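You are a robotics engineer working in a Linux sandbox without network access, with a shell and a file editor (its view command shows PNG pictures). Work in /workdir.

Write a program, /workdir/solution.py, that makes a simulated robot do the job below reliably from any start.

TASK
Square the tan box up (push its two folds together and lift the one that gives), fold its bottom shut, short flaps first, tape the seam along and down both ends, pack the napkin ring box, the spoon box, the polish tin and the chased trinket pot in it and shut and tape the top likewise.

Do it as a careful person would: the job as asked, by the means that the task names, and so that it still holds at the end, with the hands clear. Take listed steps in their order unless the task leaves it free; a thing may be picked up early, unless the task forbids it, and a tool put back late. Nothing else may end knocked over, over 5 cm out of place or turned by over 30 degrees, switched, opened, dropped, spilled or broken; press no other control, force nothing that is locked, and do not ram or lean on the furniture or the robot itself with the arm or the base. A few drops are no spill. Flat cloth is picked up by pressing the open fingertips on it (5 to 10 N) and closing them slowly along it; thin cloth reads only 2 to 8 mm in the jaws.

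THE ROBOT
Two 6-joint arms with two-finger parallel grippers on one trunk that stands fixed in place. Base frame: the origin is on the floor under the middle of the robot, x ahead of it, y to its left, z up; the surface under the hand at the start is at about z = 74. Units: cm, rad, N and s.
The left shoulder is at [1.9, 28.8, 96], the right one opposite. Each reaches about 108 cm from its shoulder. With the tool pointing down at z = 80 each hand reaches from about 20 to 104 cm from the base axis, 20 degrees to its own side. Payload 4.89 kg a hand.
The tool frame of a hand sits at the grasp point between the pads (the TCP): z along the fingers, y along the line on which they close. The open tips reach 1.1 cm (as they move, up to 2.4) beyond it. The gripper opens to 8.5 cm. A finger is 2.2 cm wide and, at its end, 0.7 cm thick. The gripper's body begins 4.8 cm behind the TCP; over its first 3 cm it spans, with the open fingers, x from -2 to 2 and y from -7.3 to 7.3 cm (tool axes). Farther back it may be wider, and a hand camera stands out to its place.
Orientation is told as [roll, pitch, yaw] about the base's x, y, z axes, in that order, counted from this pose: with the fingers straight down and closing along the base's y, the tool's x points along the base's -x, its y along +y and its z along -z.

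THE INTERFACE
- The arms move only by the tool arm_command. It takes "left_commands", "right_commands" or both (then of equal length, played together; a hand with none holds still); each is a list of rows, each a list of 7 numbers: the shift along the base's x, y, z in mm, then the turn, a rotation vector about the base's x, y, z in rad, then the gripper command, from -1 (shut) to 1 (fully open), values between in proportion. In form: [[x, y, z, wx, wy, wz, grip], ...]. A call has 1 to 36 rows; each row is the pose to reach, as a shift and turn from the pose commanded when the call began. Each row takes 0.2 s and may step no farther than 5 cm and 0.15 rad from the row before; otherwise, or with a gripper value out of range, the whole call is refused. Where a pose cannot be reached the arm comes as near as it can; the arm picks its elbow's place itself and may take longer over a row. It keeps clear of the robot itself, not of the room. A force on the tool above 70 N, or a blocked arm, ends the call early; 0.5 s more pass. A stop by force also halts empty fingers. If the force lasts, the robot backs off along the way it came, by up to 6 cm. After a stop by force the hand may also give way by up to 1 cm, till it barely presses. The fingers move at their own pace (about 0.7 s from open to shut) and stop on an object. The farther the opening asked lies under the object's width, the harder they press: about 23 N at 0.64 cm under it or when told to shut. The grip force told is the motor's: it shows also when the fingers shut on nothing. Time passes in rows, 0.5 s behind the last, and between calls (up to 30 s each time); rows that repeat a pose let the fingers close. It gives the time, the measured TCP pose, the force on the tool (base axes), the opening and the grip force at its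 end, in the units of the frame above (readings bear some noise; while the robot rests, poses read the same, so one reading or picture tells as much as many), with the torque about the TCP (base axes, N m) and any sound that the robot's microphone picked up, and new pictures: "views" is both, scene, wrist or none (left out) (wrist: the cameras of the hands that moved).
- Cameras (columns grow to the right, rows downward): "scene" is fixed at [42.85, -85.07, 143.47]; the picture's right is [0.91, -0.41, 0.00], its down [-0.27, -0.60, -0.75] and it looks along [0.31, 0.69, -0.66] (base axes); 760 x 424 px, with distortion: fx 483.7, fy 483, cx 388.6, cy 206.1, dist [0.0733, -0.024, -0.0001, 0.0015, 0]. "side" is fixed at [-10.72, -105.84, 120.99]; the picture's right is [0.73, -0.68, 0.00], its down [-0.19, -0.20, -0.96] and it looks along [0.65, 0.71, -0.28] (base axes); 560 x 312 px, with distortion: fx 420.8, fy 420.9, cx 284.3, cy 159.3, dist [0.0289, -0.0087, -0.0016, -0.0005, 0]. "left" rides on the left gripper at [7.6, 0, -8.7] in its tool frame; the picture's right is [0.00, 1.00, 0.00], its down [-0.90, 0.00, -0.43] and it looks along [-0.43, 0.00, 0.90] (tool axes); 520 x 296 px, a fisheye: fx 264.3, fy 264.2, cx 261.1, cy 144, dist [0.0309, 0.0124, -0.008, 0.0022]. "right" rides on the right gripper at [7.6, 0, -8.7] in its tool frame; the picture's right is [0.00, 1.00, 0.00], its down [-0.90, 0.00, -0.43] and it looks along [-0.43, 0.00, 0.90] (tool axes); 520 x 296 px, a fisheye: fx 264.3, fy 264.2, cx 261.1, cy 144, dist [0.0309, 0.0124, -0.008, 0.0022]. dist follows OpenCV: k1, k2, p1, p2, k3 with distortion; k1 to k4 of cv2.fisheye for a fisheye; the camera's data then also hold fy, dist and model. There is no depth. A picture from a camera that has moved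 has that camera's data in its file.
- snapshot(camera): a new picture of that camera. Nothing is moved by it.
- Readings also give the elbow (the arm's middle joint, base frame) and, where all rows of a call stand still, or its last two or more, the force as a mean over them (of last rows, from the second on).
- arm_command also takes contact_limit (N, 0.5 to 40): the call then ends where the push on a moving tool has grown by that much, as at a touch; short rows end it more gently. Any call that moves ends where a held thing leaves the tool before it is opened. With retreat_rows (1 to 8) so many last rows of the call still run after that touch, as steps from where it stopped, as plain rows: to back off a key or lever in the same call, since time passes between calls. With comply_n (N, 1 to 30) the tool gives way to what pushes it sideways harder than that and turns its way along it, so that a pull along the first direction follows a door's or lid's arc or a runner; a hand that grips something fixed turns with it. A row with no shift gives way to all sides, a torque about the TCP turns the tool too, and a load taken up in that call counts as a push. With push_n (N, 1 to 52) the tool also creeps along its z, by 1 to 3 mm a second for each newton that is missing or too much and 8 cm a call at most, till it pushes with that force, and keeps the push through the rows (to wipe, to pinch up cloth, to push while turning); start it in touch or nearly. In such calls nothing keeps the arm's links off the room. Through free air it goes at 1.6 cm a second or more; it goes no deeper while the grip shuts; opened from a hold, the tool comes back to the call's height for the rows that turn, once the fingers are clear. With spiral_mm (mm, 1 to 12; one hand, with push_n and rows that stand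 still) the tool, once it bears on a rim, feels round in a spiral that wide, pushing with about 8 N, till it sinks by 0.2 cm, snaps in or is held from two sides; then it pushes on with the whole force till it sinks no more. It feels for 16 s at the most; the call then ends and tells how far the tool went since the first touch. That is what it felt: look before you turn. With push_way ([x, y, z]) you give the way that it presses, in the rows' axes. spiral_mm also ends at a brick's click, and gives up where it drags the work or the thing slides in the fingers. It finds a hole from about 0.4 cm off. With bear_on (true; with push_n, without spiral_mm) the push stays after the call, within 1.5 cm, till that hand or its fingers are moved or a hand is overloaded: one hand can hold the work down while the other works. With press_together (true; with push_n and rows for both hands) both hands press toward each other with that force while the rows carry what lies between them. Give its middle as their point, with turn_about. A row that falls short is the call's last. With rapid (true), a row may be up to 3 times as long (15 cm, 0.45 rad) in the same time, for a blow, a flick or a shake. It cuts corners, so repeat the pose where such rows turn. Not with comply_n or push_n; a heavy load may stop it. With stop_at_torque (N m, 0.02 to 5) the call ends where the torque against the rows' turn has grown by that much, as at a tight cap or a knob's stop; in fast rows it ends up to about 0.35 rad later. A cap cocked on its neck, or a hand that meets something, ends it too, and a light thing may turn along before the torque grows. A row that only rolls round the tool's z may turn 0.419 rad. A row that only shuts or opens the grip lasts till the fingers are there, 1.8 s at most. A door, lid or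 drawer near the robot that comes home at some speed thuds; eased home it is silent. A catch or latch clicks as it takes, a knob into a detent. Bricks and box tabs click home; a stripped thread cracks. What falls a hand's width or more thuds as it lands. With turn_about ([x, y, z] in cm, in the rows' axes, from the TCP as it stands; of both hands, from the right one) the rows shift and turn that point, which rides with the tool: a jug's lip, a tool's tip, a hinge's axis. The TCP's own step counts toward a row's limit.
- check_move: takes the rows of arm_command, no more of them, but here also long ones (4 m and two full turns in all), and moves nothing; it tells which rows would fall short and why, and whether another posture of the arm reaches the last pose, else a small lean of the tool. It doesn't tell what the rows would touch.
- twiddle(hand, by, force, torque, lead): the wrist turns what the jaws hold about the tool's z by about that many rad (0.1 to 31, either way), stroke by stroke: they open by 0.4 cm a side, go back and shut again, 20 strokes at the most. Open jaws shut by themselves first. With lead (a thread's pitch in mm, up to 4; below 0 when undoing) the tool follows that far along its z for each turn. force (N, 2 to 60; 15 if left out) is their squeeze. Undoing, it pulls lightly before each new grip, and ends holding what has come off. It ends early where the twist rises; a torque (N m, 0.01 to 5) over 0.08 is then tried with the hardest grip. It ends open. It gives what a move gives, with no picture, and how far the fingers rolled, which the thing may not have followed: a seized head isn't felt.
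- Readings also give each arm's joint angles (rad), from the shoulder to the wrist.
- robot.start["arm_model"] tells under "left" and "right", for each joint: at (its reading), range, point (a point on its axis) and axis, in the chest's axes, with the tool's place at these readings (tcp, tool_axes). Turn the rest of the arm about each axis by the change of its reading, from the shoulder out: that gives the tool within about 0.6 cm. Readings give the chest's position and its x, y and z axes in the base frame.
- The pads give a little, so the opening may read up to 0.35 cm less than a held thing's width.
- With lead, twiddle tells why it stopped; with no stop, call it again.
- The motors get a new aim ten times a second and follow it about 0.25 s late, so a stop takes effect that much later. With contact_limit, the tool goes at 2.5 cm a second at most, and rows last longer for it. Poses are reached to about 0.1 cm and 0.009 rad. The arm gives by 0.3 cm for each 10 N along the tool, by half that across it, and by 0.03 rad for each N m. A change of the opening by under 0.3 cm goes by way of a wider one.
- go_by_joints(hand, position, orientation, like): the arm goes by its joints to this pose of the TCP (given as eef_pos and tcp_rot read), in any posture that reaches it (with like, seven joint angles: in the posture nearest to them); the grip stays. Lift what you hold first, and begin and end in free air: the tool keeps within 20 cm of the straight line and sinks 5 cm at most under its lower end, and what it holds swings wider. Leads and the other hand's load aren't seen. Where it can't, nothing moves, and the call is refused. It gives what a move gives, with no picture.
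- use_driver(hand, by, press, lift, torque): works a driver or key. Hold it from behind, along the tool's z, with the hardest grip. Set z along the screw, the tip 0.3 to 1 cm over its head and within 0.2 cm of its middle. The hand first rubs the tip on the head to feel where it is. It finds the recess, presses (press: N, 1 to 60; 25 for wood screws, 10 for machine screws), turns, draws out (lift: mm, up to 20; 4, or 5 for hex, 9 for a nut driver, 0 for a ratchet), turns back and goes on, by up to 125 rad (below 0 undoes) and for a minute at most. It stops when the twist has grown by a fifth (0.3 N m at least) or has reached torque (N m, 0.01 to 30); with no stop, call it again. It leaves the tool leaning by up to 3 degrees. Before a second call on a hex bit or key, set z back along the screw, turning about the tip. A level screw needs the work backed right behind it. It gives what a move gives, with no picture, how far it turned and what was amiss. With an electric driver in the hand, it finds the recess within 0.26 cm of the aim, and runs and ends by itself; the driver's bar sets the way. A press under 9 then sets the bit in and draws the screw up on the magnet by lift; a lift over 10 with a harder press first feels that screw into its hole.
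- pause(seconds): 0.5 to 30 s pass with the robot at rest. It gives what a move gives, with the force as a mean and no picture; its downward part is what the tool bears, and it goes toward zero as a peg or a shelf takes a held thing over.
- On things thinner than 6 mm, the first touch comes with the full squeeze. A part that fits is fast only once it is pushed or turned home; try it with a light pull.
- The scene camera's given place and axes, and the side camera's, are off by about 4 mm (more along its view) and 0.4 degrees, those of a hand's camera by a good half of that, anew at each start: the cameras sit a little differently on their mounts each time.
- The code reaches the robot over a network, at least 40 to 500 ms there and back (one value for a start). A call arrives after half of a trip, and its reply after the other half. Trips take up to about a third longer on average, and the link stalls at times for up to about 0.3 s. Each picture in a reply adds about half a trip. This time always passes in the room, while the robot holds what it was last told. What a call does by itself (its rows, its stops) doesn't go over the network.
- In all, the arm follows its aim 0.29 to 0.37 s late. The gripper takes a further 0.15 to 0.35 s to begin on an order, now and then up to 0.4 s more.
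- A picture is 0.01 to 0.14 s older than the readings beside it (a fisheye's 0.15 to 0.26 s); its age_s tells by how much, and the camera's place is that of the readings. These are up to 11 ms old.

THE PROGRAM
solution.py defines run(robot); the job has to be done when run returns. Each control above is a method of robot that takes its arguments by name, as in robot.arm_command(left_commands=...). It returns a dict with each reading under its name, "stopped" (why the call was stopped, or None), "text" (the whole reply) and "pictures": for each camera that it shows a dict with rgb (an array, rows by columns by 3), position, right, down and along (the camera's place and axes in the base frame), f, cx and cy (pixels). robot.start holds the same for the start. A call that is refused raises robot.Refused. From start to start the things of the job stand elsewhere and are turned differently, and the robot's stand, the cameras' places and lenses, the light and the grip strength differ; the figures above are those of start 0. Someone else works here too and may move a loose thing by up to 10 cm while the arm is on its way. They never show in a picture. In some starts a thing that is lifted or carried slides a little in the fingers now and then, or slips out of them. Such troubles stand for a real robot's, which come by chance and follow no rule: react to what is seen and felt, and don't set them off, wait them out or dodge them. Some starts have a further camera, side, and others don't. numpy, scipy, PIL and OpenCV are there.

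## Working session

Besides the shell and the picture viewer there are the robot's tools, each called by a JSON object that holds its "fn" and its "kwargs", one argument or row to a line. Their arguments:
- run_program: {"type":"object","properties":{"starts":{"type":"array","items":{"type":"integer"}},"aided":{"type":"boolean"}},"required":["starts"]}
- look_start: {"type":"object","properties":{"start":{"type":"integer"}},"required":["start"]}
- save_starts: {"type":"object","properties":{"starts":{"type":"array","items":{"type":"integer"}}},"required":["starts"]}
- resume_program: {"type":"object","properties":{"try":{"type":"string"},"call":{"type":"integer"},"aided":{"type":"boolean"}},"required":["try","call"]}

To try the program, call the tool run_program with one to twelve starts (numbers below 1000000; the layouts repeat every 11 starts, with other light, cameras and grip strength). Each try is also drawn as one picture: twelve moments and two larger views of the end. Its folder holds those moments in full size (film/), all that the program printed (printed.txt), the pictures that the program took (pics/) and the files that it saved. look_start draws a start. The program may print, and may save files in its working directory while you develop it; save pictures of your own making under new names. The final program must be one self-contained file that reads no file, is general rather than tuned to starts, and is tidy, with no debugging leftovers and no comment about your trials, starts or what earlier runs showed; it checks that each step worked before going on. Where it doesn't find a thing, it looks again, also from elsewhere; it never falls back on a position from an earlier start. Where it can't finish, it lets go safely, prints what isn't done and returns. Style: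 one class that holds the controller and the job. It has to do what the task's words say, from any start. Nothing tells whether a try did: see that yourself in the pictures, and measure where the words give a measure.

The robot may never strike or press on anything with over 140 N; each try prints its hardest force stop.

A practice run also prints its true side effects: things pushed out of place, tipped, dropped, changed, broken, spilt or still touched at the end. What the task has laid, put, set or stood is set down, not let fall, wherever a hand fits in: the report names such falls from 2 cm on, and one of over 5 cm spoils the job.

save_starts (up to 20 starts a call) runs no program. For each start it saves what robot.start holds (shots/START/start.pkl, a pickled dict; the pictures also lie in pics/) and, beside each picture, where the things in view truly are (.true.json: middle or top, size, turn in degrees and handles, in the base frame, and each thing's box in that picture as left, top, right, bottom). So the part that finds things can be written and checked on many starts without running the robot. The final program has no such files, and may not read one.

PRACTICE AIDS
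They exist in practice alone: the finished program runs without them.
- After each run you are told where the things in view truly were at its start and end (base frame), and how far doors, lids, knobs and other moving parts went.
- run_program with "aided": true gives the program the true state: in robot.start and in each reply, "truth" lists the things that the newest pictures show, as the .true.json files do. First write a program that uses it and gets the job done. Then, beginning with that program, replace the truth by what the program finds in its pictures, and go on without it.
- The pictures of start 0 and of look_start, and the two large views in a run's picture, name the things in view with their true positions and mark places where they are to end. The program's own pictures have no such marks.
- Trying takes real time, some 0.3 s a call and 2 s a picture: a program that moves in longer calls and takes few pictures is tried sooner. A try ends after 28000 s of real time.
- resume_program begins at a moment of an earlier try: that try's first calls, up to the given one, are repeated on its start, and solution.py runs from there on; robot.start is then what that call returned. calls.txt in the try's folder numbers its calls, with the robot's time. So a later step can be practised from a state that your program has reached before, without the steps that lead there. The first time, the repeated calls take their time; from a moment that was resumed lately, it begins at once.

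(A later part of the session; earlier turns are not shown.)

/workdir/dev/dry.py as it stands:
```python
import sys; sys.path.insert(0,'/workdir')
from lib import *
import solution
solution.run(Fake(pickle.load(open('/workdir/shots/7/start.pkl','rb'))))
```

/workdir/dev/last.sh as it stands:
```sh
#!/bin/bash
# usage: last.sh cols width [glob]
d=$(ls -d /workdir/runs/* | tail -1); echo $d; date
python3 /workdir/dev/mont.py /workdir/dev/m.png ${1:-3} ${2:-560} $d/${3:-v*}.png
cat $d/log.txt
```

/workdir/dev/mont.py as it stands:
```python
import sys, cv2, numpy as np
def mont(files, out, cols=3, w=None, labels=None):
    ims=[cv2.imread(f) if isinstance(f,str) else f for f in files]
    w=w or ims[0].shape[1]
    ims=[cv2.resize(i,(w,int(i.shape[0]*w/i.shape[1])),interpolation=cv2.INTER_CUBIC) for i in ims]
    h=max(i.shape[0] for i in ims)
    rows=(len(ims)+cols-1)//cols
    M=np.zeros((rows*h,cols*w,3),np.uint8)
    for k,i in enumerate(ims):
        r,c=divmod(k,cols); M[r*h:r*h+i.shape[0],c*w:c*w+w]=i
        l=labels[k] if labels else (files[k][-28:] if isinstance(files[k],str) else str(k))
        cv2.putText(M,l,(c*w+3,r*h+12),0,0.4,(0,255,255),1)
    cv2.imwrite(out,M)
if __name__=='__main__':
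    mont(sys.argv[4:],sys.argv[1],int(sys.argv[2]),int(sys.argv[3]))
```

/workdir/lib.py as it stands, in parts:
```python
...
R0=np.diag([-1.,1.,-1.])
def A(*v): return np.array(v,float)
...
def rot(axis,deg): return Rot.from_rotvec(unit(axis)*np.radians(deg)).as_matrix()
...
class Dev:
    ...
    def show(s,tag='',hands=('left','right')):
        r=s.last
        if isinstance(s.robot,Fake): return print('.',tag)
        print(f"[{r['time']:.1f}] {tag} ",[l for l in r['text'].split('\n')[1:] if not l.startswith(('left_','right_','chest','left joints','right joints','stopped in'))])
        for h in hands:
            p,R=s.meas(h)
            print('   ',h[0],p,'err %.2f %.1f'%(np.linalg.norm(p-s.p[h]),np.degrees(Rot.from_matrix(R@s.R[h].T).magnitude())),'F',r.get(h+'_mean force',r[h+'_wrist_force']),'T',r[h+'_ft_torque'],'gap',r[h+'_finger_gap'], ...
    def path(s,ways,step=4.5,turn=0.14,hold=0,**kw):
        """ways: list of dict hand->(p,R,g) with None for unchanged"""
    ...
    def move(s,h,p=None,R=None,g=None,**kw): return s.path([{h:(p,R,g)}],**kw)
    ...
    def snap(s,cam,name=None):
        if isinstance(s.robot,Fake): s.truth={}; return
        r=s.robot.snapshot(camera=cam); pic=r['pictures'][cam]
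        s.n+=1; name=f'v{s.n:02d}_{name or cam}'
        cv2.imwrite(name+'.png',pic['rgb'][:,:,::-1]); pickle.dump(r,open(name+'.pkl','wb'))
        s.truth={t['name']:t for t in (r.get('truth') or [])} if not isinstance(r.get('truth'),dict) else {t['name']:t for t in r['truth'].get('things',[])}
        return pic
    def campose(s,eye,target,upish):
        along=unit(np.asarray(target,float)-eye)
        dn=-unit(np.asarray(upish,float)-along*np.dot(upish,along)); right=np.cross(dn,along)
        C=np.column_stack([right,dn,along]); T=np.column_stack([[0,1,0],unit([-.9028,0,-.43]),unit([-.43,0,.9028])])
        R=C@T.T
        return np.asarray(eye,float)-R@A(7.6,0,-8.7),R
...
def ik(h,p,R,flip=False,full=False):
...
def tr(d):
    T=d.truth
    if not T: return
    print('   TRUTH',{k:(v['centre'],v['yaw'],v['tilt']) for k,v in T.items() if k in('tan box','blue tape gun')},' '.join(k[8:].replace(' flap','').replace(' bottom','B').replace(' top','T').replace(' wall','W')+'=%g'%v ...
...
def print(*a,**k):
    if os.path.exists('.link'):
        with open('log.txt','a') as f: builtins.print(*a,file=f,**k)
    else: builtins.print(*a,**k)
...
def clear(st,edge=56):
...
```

View /workdir/dev/m.png

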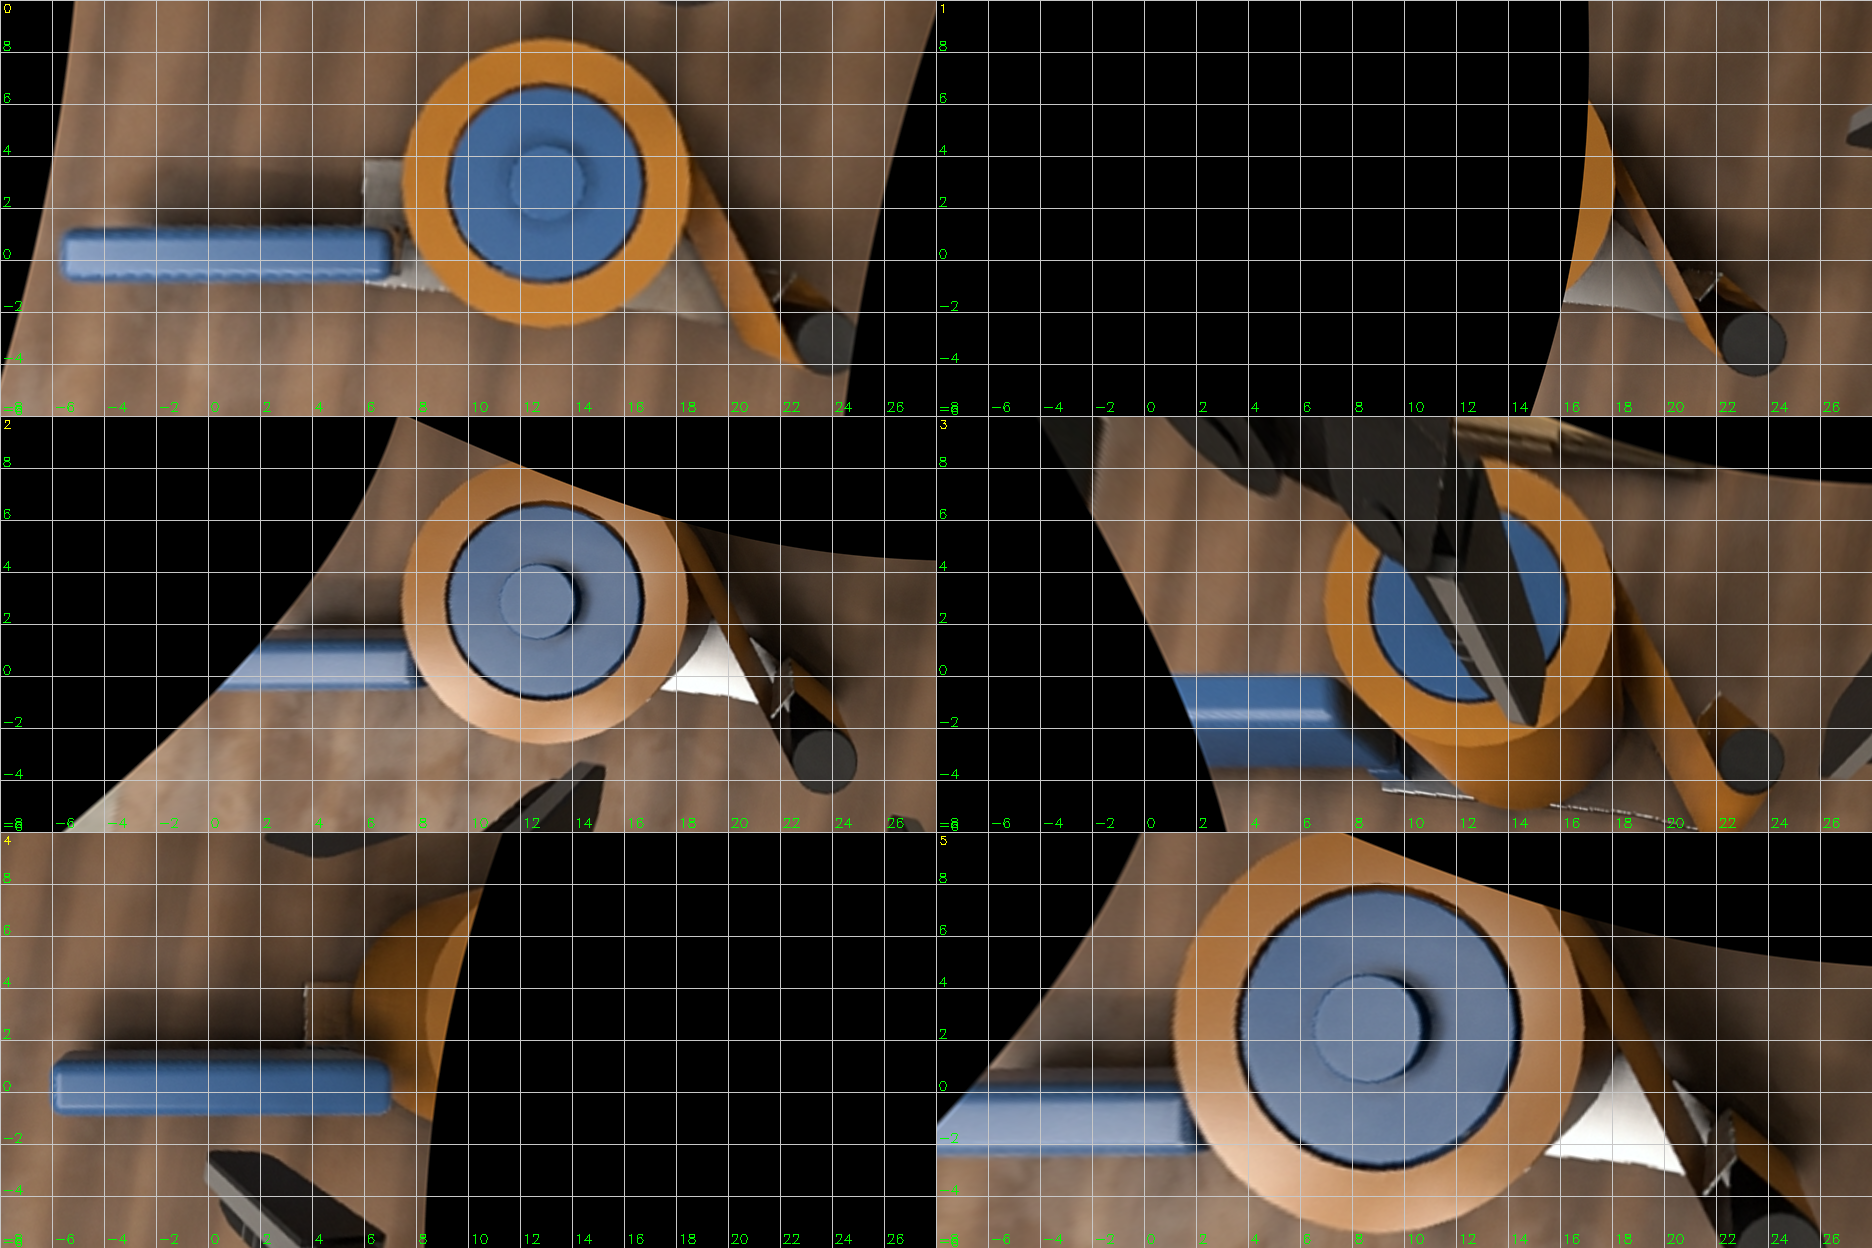

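```bash
cd /workdir; cat >> lib.py <<'E'
ROLLER=A(23.5,-3.3,0)
def gripframe(gam,top=False):
    G=rot(Y,-gam)@R0
    return G@rot(Z,180) if top else G
def gunframe(s,lam):
    l=np.radians(lam); u=-np.cos(l)*Z-np.sin(l)*s; v=-np.cos(l)*s+np.sin(l)*Z
    return np.column_stack([u,v,np.cross(u,v)])
E
python3 - <<'E'
from lib import *
for beta in (90,120,150,180,210):
  s=rot(Z,beta)@X
  for gam in (0,30,45,60):
    res=[]
    for c in (A(70,-8,0),A(70,-35,0),A(78,-8,0),A(78,-35,0)):
      Q=[];tab=99
      for top in (93,85.5):
        for a,z,lam in ((-12.5,-5,0),(-12.5,1,10),(-8,1.2,30),(5,1.2,55),(12.5,0,65),(12.5,-5,65),(14,-5,20)):
            G=gunframe(s,lam); p=c+s*a+Z*(top+z)+G@(A(3.5,0,0)-ROLLER); R=G@gripframe(gam)
            q=ik('right',p,R)
            if q is None: q=np.full(7,np.nan)
            else: tab=min(tab,clear({'right':(p,R,2)})['rtab'])
            Q.append(q)
      res.append((np.array(Q),tab))
    Q=np.vstack([r[0] for r in res])
    print(beta,gam,'nan',np.isnan(Q[:,0]).sum(),'q3',np.nanmin(Q[:,3]).round(2),'q4',np.nanmin(Q[:,4]).round(2),np.nanmax(Q[:,4]).round(2),'q5',np.nanmin(Q[:,5]).round(2),np.nanmax(Q[:,5]).round(2),'q6',np.nanmin(Q[:,6]).round(2),np.nanmax(Q[:,6]).round(2),'tab',np.array([r[1] for r in res]))
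E
```

```text
90 0 nan 0 q3 0.48 q4 3.47 4.43 q5 1.02 2.4 q6 -3.14 3.14 tab [3.44 4.11 2.51 2.51]
90 30 nan 4 q3 0.63 q4 2.56 3.64 q5 1.13 2.85 q6 -3.1 3.11 tab [11.78  9.67 20.74  8.47]
90 45 nan 6 q3 0.17 q4 1.37 3.09 q5 1.24 2.83 q6 -3.14 3.13 tab [14.47 14.47 24.4  13.81]
90 60 nan 11 q3 0.46 q4 1.27 2.64 q5 1.36 2.77 q6 -3.13 2.92 tab [24.97 14.9  28.28 14.9 ]
120 0 nan 0 q3 1.47 q4 3.81 4.77 q5 0.44 1.83 q6 2.01 3.14 tab [ 9.23 10.7   4.51  9.03]
120 30 nan 0 q3 1.36 q4 2.84 4.32 q5 0.71 2.44 q6 2.05 2.89 tab [15.23 15.62 10.82 13.35]
120 45 nan 0 q3 1.24 q4 2.44 3.97 q5 0.93 2.66 q6 2.17 2.99 tab [16.01 16.01 13.99 14.47]
120 60 nan 0 q3 1.08 q4 2.1 3.48 q5 1.15 2.76 q6 2.27 3.11 tab [16.14 16.14 14.9  14.9 ]
150 0 nan 0 q3 0.77 q4 -1.24 4.91 q5 0.01 0.97 q6 2.01 3.14 tab [10.7  10.7   8.38 10.7 ]
150 30 nan 0 q3 1.07 q4 -1.27 4.76 q5 0.53 1.76 q6 1.68 2.49 tab [21.89 21.93 16.58 16.73]
150 45 nan 0 q3 0.93 q4 1.82 4.82 q5 0.79 2.12 q6 1.73 2.47 tab [22.69 22.69 17.48 17.48]
150 60 nan 0 q3 0.71 q4 1.65 4.49 q5 1.06 2.41 q6 1.78 2.51 tab [23.07 23.07 17.91 17.91]
180 0 nan 12 q3 0.29 q4 -0.21 1.06 q5 0.05 0.81 q6 -1.13 0.0 tab [17.97 17.97 14.65 14.65]
180 30 nan 2 q3 0.17 q4 0.84 4.56 q5 0.34 0.64 q6 -0.86 1.56 tab [22.94 22.94 17.73 17.73]
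180 45 nan 2 q3 0.18 q4 0.9 4.59 q5 0.32 0.94 q6 -0.65 1.68 tab [24.56 24.56 18.88 18.88]
180 60 nan 3 q3 0.15 q4 0.93 4.47 q5 0.43 1.44 q6 -0.38 1.79 tab [25.53 25.53 19.78 19.78]
210 0 nan 20 q3 0.13 q4 -0.27 0.86 q5 0.52 1.27 q6 -1.13 -0.35 tab [13.64 13.64 12.67 12.67]
210 30 nan 14 q3 0.18 q4 0.46 1.38 q5 0.41 1.02 q6 -1.05 0.76 tab [17.93 17.93 14.52 14.52]
210 45 nan 12 q3 0.2 q4 0.67 2.16 q5 0.36 1.02 q6 -0.98 1.01 tab [19.58 19.58 15.51 15.51]
210 60 nan 11 q3 0.18 q4 1.02 3.08 q5 0.38 1.16 q6 -0.88 1.17 tab [20.85 20.85 16.44 16.44]
```

```bash
cd /workdir; cat > solution.py <<'E'
import sys
sys.path.insert(0,'/workdir')
from lib import *
def run(robot):
    t0=time.time()
    d=Dev(robot); h='right'
    G0=rot(Z,10); H=A(70.0,-46.9,76.9); gp=A(3.3,0,0.2); GF=gripframe(40)
    p=H+G0@gp; R=G0@GF
    pl,Rl=d.campose(A(88,-27,88),A(76,-44,77),-Z)
    d.path([{h:(p+Z*10,R,5),'left':(A(75,0,105),)},{h:(p+Z*3,),'left':(pl+Z*16,Rl)},{h:(p,),'step':1}],hold=2); d.show('',[h])
    d.move(h,g=0,hold=5); d.show('',[h]); d.snap(h)
    d.move(h,p+Z*8,step=1,hold=8); d.show('lifted',[h]); d.snap(h); tr(d)
    s=rot(Z,120)@X
    def at(c,lam):
        G=gunframe(s,lam); return {h:(c+G@(gp-ROLLER),G@GF)}
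    c=A(79,-52,75.2)
    d.path([{h:(p+Z*16-X*5,)},at(c+Z*8,45),at(c+Z*1.5,45)],hold=6); d.show('above',[h]); d.snap(h); tr(d)
    pl,Rl=d.campose(A(86,-24,90),A(78,-48,78),-Z)
    d.snap('left')
    d.path([at(c-Z*2,45)],step=.3,contact_limit=3); d.show('touch',[h]); 
    d.move(h,d.p[h]-Z*.4,hold=6); d.show('press',[h]); d.snap('left'); tr(d)
    for k in range(3):
        d.move(h,d.p[h]+s*3,step=.5); d.show('roll',[h]); d.move(h,hold=5); d.show('rest',[h]); d.snap('left'); tr(d)
    d.snap(h); d.snap('scene'); print([v for k,v in d.truth.items() if 'tape' in k])
    d.move(h,d.p[h]+s*3+Z*3,step=.5,hold=5); d.show('up',[h]); d.snap('left'); tr(d); d.snap('scene')
    print(time.time()-t0)
E
python3 dev/dry.py
```

```text
   WARN {'left reach': -1.0} {'left': (array([ 81.49, -36.22, 101.56]), None), 'right': (array([ 73.25, -46.33,  77.1 ]), array([-0.39,  0.76,  0.  ,  2.04,  3.41,  1.22, -0.45]))}
. 
   WARN {'left reach': -1.0} {'right': (array([ 73.25, -46.33,  77.1 ]), array([-0.39,  0.76,  0.  ,  2.04,  3.41,  1.22, -0.45]))}
. 
   WARN {'left reach': -1.0} {'right': (array([ 73.25, -46.33,  85.1 ]), array([-0.39,  0.57,  0.  ,  2.05,  3.23,  1.22, -0.45]))}
. lifted
   WARN {'left reach': -1.0} {'right': (array([ 72.85, -41.75,  93.32]), array([-0.29,  0.58,  0.  ,  2.16,  3.82,  1.32,  2.1 ]))}
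. above
   WARN {'left reach': -1.0} {'right': (array([ 72.85, -41.75,  89.82]), array([-0.29,  0.67,  0.  ,  2.16,  3.91,  1.32,  2.1 ]))}
. touch
   WARN {'left reach': -1.0} {'right': (array([ 72.85, -41.75,  89.42]), array([-0.29,  0.68,  0.  ,  2.15,  3.92,  1.32,  2.1 ]))}
. press
   WARN {'left reach': -1.0} {'right': (array([ 71.35, -39.15,  89.42]), array([-0.24,  0.67,  0.  ,  2.19,  3.95,  1.37,  2.12]))}
. roll
   WARN {'left reach': -1.0} {'right': (array([ 71.35, -39.15,  89.42]), array([-0.24,  0.67,  0.  ,  2.19,  3.95,  1.37,  2.12]))}
. rest
   WARN {'left reach': -1.0} {'right': (array([ 69.85, -36.55,  89.42]), array([-0.19,  0.66,  0.  ,  2.23,  3.98,  1.42,  2.15]))}
. roll
   WARN {'left reach': -1.0} {'right': (array([ 69.85, -36.55,  89.42]), array([-0.19,  0.66,  0.  ,  2.23,  3.98,  1.42,  2.15]))}
. rest
   WARN {'left reach': -1.0} {'right': (array([ 68.35, -33.96,  89.42]), array([-0.13,  0.66,  0.  ,  2.26,  4.01,  1.47,  2.17]))}
. roll
   WARN {'left reach': -1.0} {'right': (array([ 68.35, -33.96,  89.42]), array([-0.13,  0.66,  0.  ,  2.26,  4.01,  1.47,  2.17]))}
. rest
[]
   WARN {'left reach': -1.0} {'right': (array([ 66.85, -31.36,  92.42]), array([-0.06,  0.56,  0.  ,  2.29,  3.94,  1.52,  2.2 ]))}
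. up
0.05004572868347168
```

```bash
cd /workdir; sed -i "s/'left':(pl+Z\*16,Rl)/'left':(A(82,-18,92),rot(Z,-5)@rot(X,-35)@down(-90))/" solution.py; python3 dev/dry.py | grep WARN
```

```text
(no output)
```

{"fn": "run_program", "kwargs": {
  "starts": [7],
  "aided": true
}}

```text
start 7: the program ran to its end; ended at 45 s after 25 calls; force stops 0; side effects: order gun is still touched; picture: runs/011_start7/film.png
truly, at the start (base frame, cm): tan box middle [76.5, -2.5, 74.2], turned -90.0 degrees; napkin ring box middle [79.1, 32.4, 76.2], turned 133.0 degrees; tan box inside top [71.5, -2.5, 81.8], turned -90.0 degrees; spoon box middle [65.6, 31.2, 75.3], turned 130.0 degrees; polish tin middle [75.6, 16.8, 75.5], turned 123.0 degrees; chased trinket pot middle [95.1, 10.9, 75.9], turned -151.0 degrees; tan box right bottom flap middle [67.5, -21.0, 74.4], turned to -0.0 degrees (shut 90.0, open 0.0); tan box back bottom flap middle [67.1, -17.5, 75.1], turned to 0.0 degrees (shut 90.0, open 0.0); tan box right wall middle [76.5, -21.0, 74.4], turned to 2.0 degrees (shut 90.0, open 0.0); tan box back wall middle [76.5, -17.5, 75.1], turned to 178.0 degrees (shut 90.0, open 0.0); tan box right top flap middle [85.5, -21.0, 74.4], turned to -0.0 degrees (shut 90.0, open 0.0); blue tape gun middle [78.9, -43.6, 76.9], turned 10.0 degrees; tan box back top flap middle [85.9, -17.5, 75.1], turned to 0.0 degrees (shut 90.0, open 0.0); tan box front bottom flap middle [67.1, -2.5, 74.2], turned to 0.0 degrees (shut 90.0, open 0.0); tan box left bottom flap middle [67.5, 1.0, 74.8], turned to 0.0 degrees (shut 90.0, open 0.0); tan box left wall middle [76.5, 1.0, 74.8], turned to 2.0 degrees (shut 90.0, open 0.0)
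truly, at the end (base frame, cm): tan box middle [76.5, -2.5, 74.2], turned -90.0 degrees; napkin ring box middle [79.1, 32.4, 76.2], turned 133.0 degrees; tan box inside top [71.5, -2.5, 81.8], turned -90.0 degrees; spoon box middle [65.6, 31.2, 75.3], turned 130.0 degrees; polish tin middle [75.6, 16.8, 75.5], turned 123.0 degrees; chased trinket pot middle [95.1, 10.9, 75.9], turned -151.0 degrees; blue tape gun middle [70.2, -37.7, 91.2], turned -62.0 degrees; tan box back top flap middle [85.9, -17.5, 75.1], turned to 0.0 degrees (shut 90.0, open 0.0); tan box back wall middle [76.5, -17.5, 75.1], turned to 178.0 degrees (shut 90.0, open 0.0); tan box right top flap middle [85.5, -21.0, 74.4], turned to -0.0 degrees (shut 90.0, open 0.0); tan box right wall middle [76.5, -21.0, 74.4], turned to 2.0 degrees (shut 90.0, open 0.0); tan box back bottom flap middle [67.1, -17.5, 75.1], turned to 0.0 degrees (shut 90.0, open 0.0); tan box right bottom flap middle [67.5, -21.0, 74.4], turned to -0.0 degrees (shut 90.0, open 0.0); tan box front top flap middle [85.9, -2.5, 74.2], turned to 0.0 degrees (shut 90.0, open 0.0); tan box left top flap middle [85.5, 1.0, 74.8], turned to 0.0 degrees (shut 90.0, open 0.0); tan box left wall middle [76.5, 1.0, 74.8], turned to 2.0 degrees (shut 90.0, open 0.0)
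truly, parts that move: tan box right bottom flap turns from 90 (shut) to 0 (open) degrees: -0 at the start, -0 to -0 on the way, -0 at the end; tan box back bottom flap turns from 90 (shut) to 0 (open) degrees: 0 at the start, 0 to 0 on the way, 0 at the end; tan box right wall turns from 90 (shut) to 0 (open) degrees: 2 at the start, 2 to 2 on the way, 2 at the end; tan box back wall turns from 90 (shut) to 0 (open) degrees: 178 at the start, 178 to 178 on the way, 178 at the end; tan box right top flap turns from 90 (shut) to 0 (open) degrees: -0 at the start, -0 to -0 on the way, -0 at the end; tan box back top flap turns from 90 (shut) to 0 (open) degrees: 0 at the start, 0 to 0 on the way, 0 at the end; tan box front bottom flap turns from 90 (shut) to 0 (open) degrees: 0 at the start, 0 to 0 on the way, 0 at the end; tan box left bottom flap turns from 90 (shut) to 0 (open) degrees: 0 at the start, 0 to 0 on the way, 0 at the end
```

```bash
cd /workdir; dev/last.sh 3 640; tail -3 runs/011*/calls.txt
```

```text
/workdir/runs/011_start7
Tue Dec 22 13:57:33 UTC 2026
[6.4]   []
    r [ 73.25 -46.24  77.14] err 0.10 0.3 F [0.0, 0.21, -0.1] T [0.0, 0.01, 0.05] gap 5.03 0.0
[8.9]   []
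    r [ 73.25 -46.24  77.15] err 0.10 0.3 F [-0.18, -0.01, 0.19] T [0.04, 0.07, -0.03] gap 2.22 26.6
[13.4] lifted  []
    r [ 73.31 -46.31  85.14] err 0.07 0.1 F [-0.35, 0.01, -4.14] T [-0.14, 0.35, -0.02] gap 2.22 27.1
   TRUTH {'tan box': ([76.5, -2.5, 74.2], -90.0, 0), 'blue tape gun': ([79.0, -43.5, 84.4], 10.0, 6)} leftW=2 rightW=2
[20.5] above  []
    r [ 72.75 -41.68  93.28] err 0.13 0.5 F [-0.22, 0.04, -0.74] T [-0.15, -0.09, 0.0] gap 2.22 27.1
   TRUTH {'tan box': ([76.5, -2.5, 74.2], -90.0, 0), 'blue tape gun': ([76.1, -48.0, 88.7], -61.0, 90)} leftW=2 rightW=2
STOP stopped in row 3 (right hand): the force on the tool changed by as much as was asked; the 
[22.6] touch  []
    r [ 72.74 -41.71  93.25] err 0.00 0.0 F [-1.2, 0.7, 0.1] T [-0.09, -0.12, 0.03] gap 2.22 27.0
[24.9] press  []
    r [ 72.83 -41.76  93.1 ] err 0.27 0.6 F [-0.2, 0.6, 3.51] T [-0.42, -0.36, 0.02] gap 2.22 26.9
   TRUTH {'tan box': ([76.5, -2.5, 74.2], -90.0, 0), 'blue tape gun': ([76.2, -48.1, 88.6], -61.0, 90)} leftW=2 rightW=2
[27.4] roll  []
    r [ 71.36 -39.2   93.1 ] err 0.29 0.5 F [0.1, 0.0, 1.7] T [-0.55, -0.34, -0.02] gap 2.22 27.4
[29.5] rest  []
    r [ 71.36 -39.18  93.09] err 0.28 0.6 F [0.2, -0.55, 2.11] T [-0.47, -0.31, -0.04] gap 2.22 26.7
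   TRUTH {'tan box': ([76.5, -2.5, 74.2], -90.0, 0), 'blue tape gun': ([74.7, -45.6, 88.6], -62.0, 89)} leftW=2 rightW=2
[32.0] roll  []
    r [ 69.86 -36.63  92.97] err 0.21 0.9 F [0.0, -0.4, 2.1] T [-0.62, -0.44, -0.08] gap 2.22 27.2
[34.2] rest  []
    r [ 69.87 -36.62  92.97] err 0.21 0.8 F [0.38, -0.54, 3.22] T [-0.64, -0.48, 0.02] gap 2.22 27.2
   TRUTH {'tan box': ([76.5, -2.5, 74.2], -90.0, 0), 'blue tape gun': ([73.2, -43.0, 88.6], -62.0, 89)} leftW=2 rightW=2
[36.7] roll  []
    r [ 68.35 -34.    93.08] err 0.27 0.5 F [-0.5, -0.5, 2.4] T [-0.49, -0.33, -0.04] gap 2.22 27.1
[38.8] rest  []
    r [ 68.35 -34.01  93.09] err 0.28 0.5 F [0.03, -0.34, 2.1] T [-0.48, -0.29, -0.02] gap 2.22 26.7
   TRUTH {'tan box': ([76.5, -2.5, 74.2], -90.0, 0), 'blue tape gun': ([71.7, -40.4, 88.6], -62.0, 89)} leftW=2 rightW=2
[{'name': 'blue tape gun', 'centre': [71.7, -40.4, 88.6], 'size': [30.7, 12.5, 5.8], 'yaw': -62.0, 'tilt': 89, 'foot_top_z': [73.5, 103.7], 'handles': [[67.9, -33.4, 93.8]]}]
[43.9] up  []
    r [ 66.89 -31.43  95.85] err 0.19 0.7 F [0.02, -0.01, -4.06] T [0.31, 0.21, -0.01] gap 2.22 27.1
   TRUTH {'tan box': ([76.5, -2.5, 74.2], -90.0, 0), 'blue tape gun': ([70.2, -37.7, 91.2], -62.0, 89)} leftW=2 rightW=2
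61.59390687942505
23 43.9 s arm_command
24 44.2 s snapshot
25 44.6 s snapshot
```

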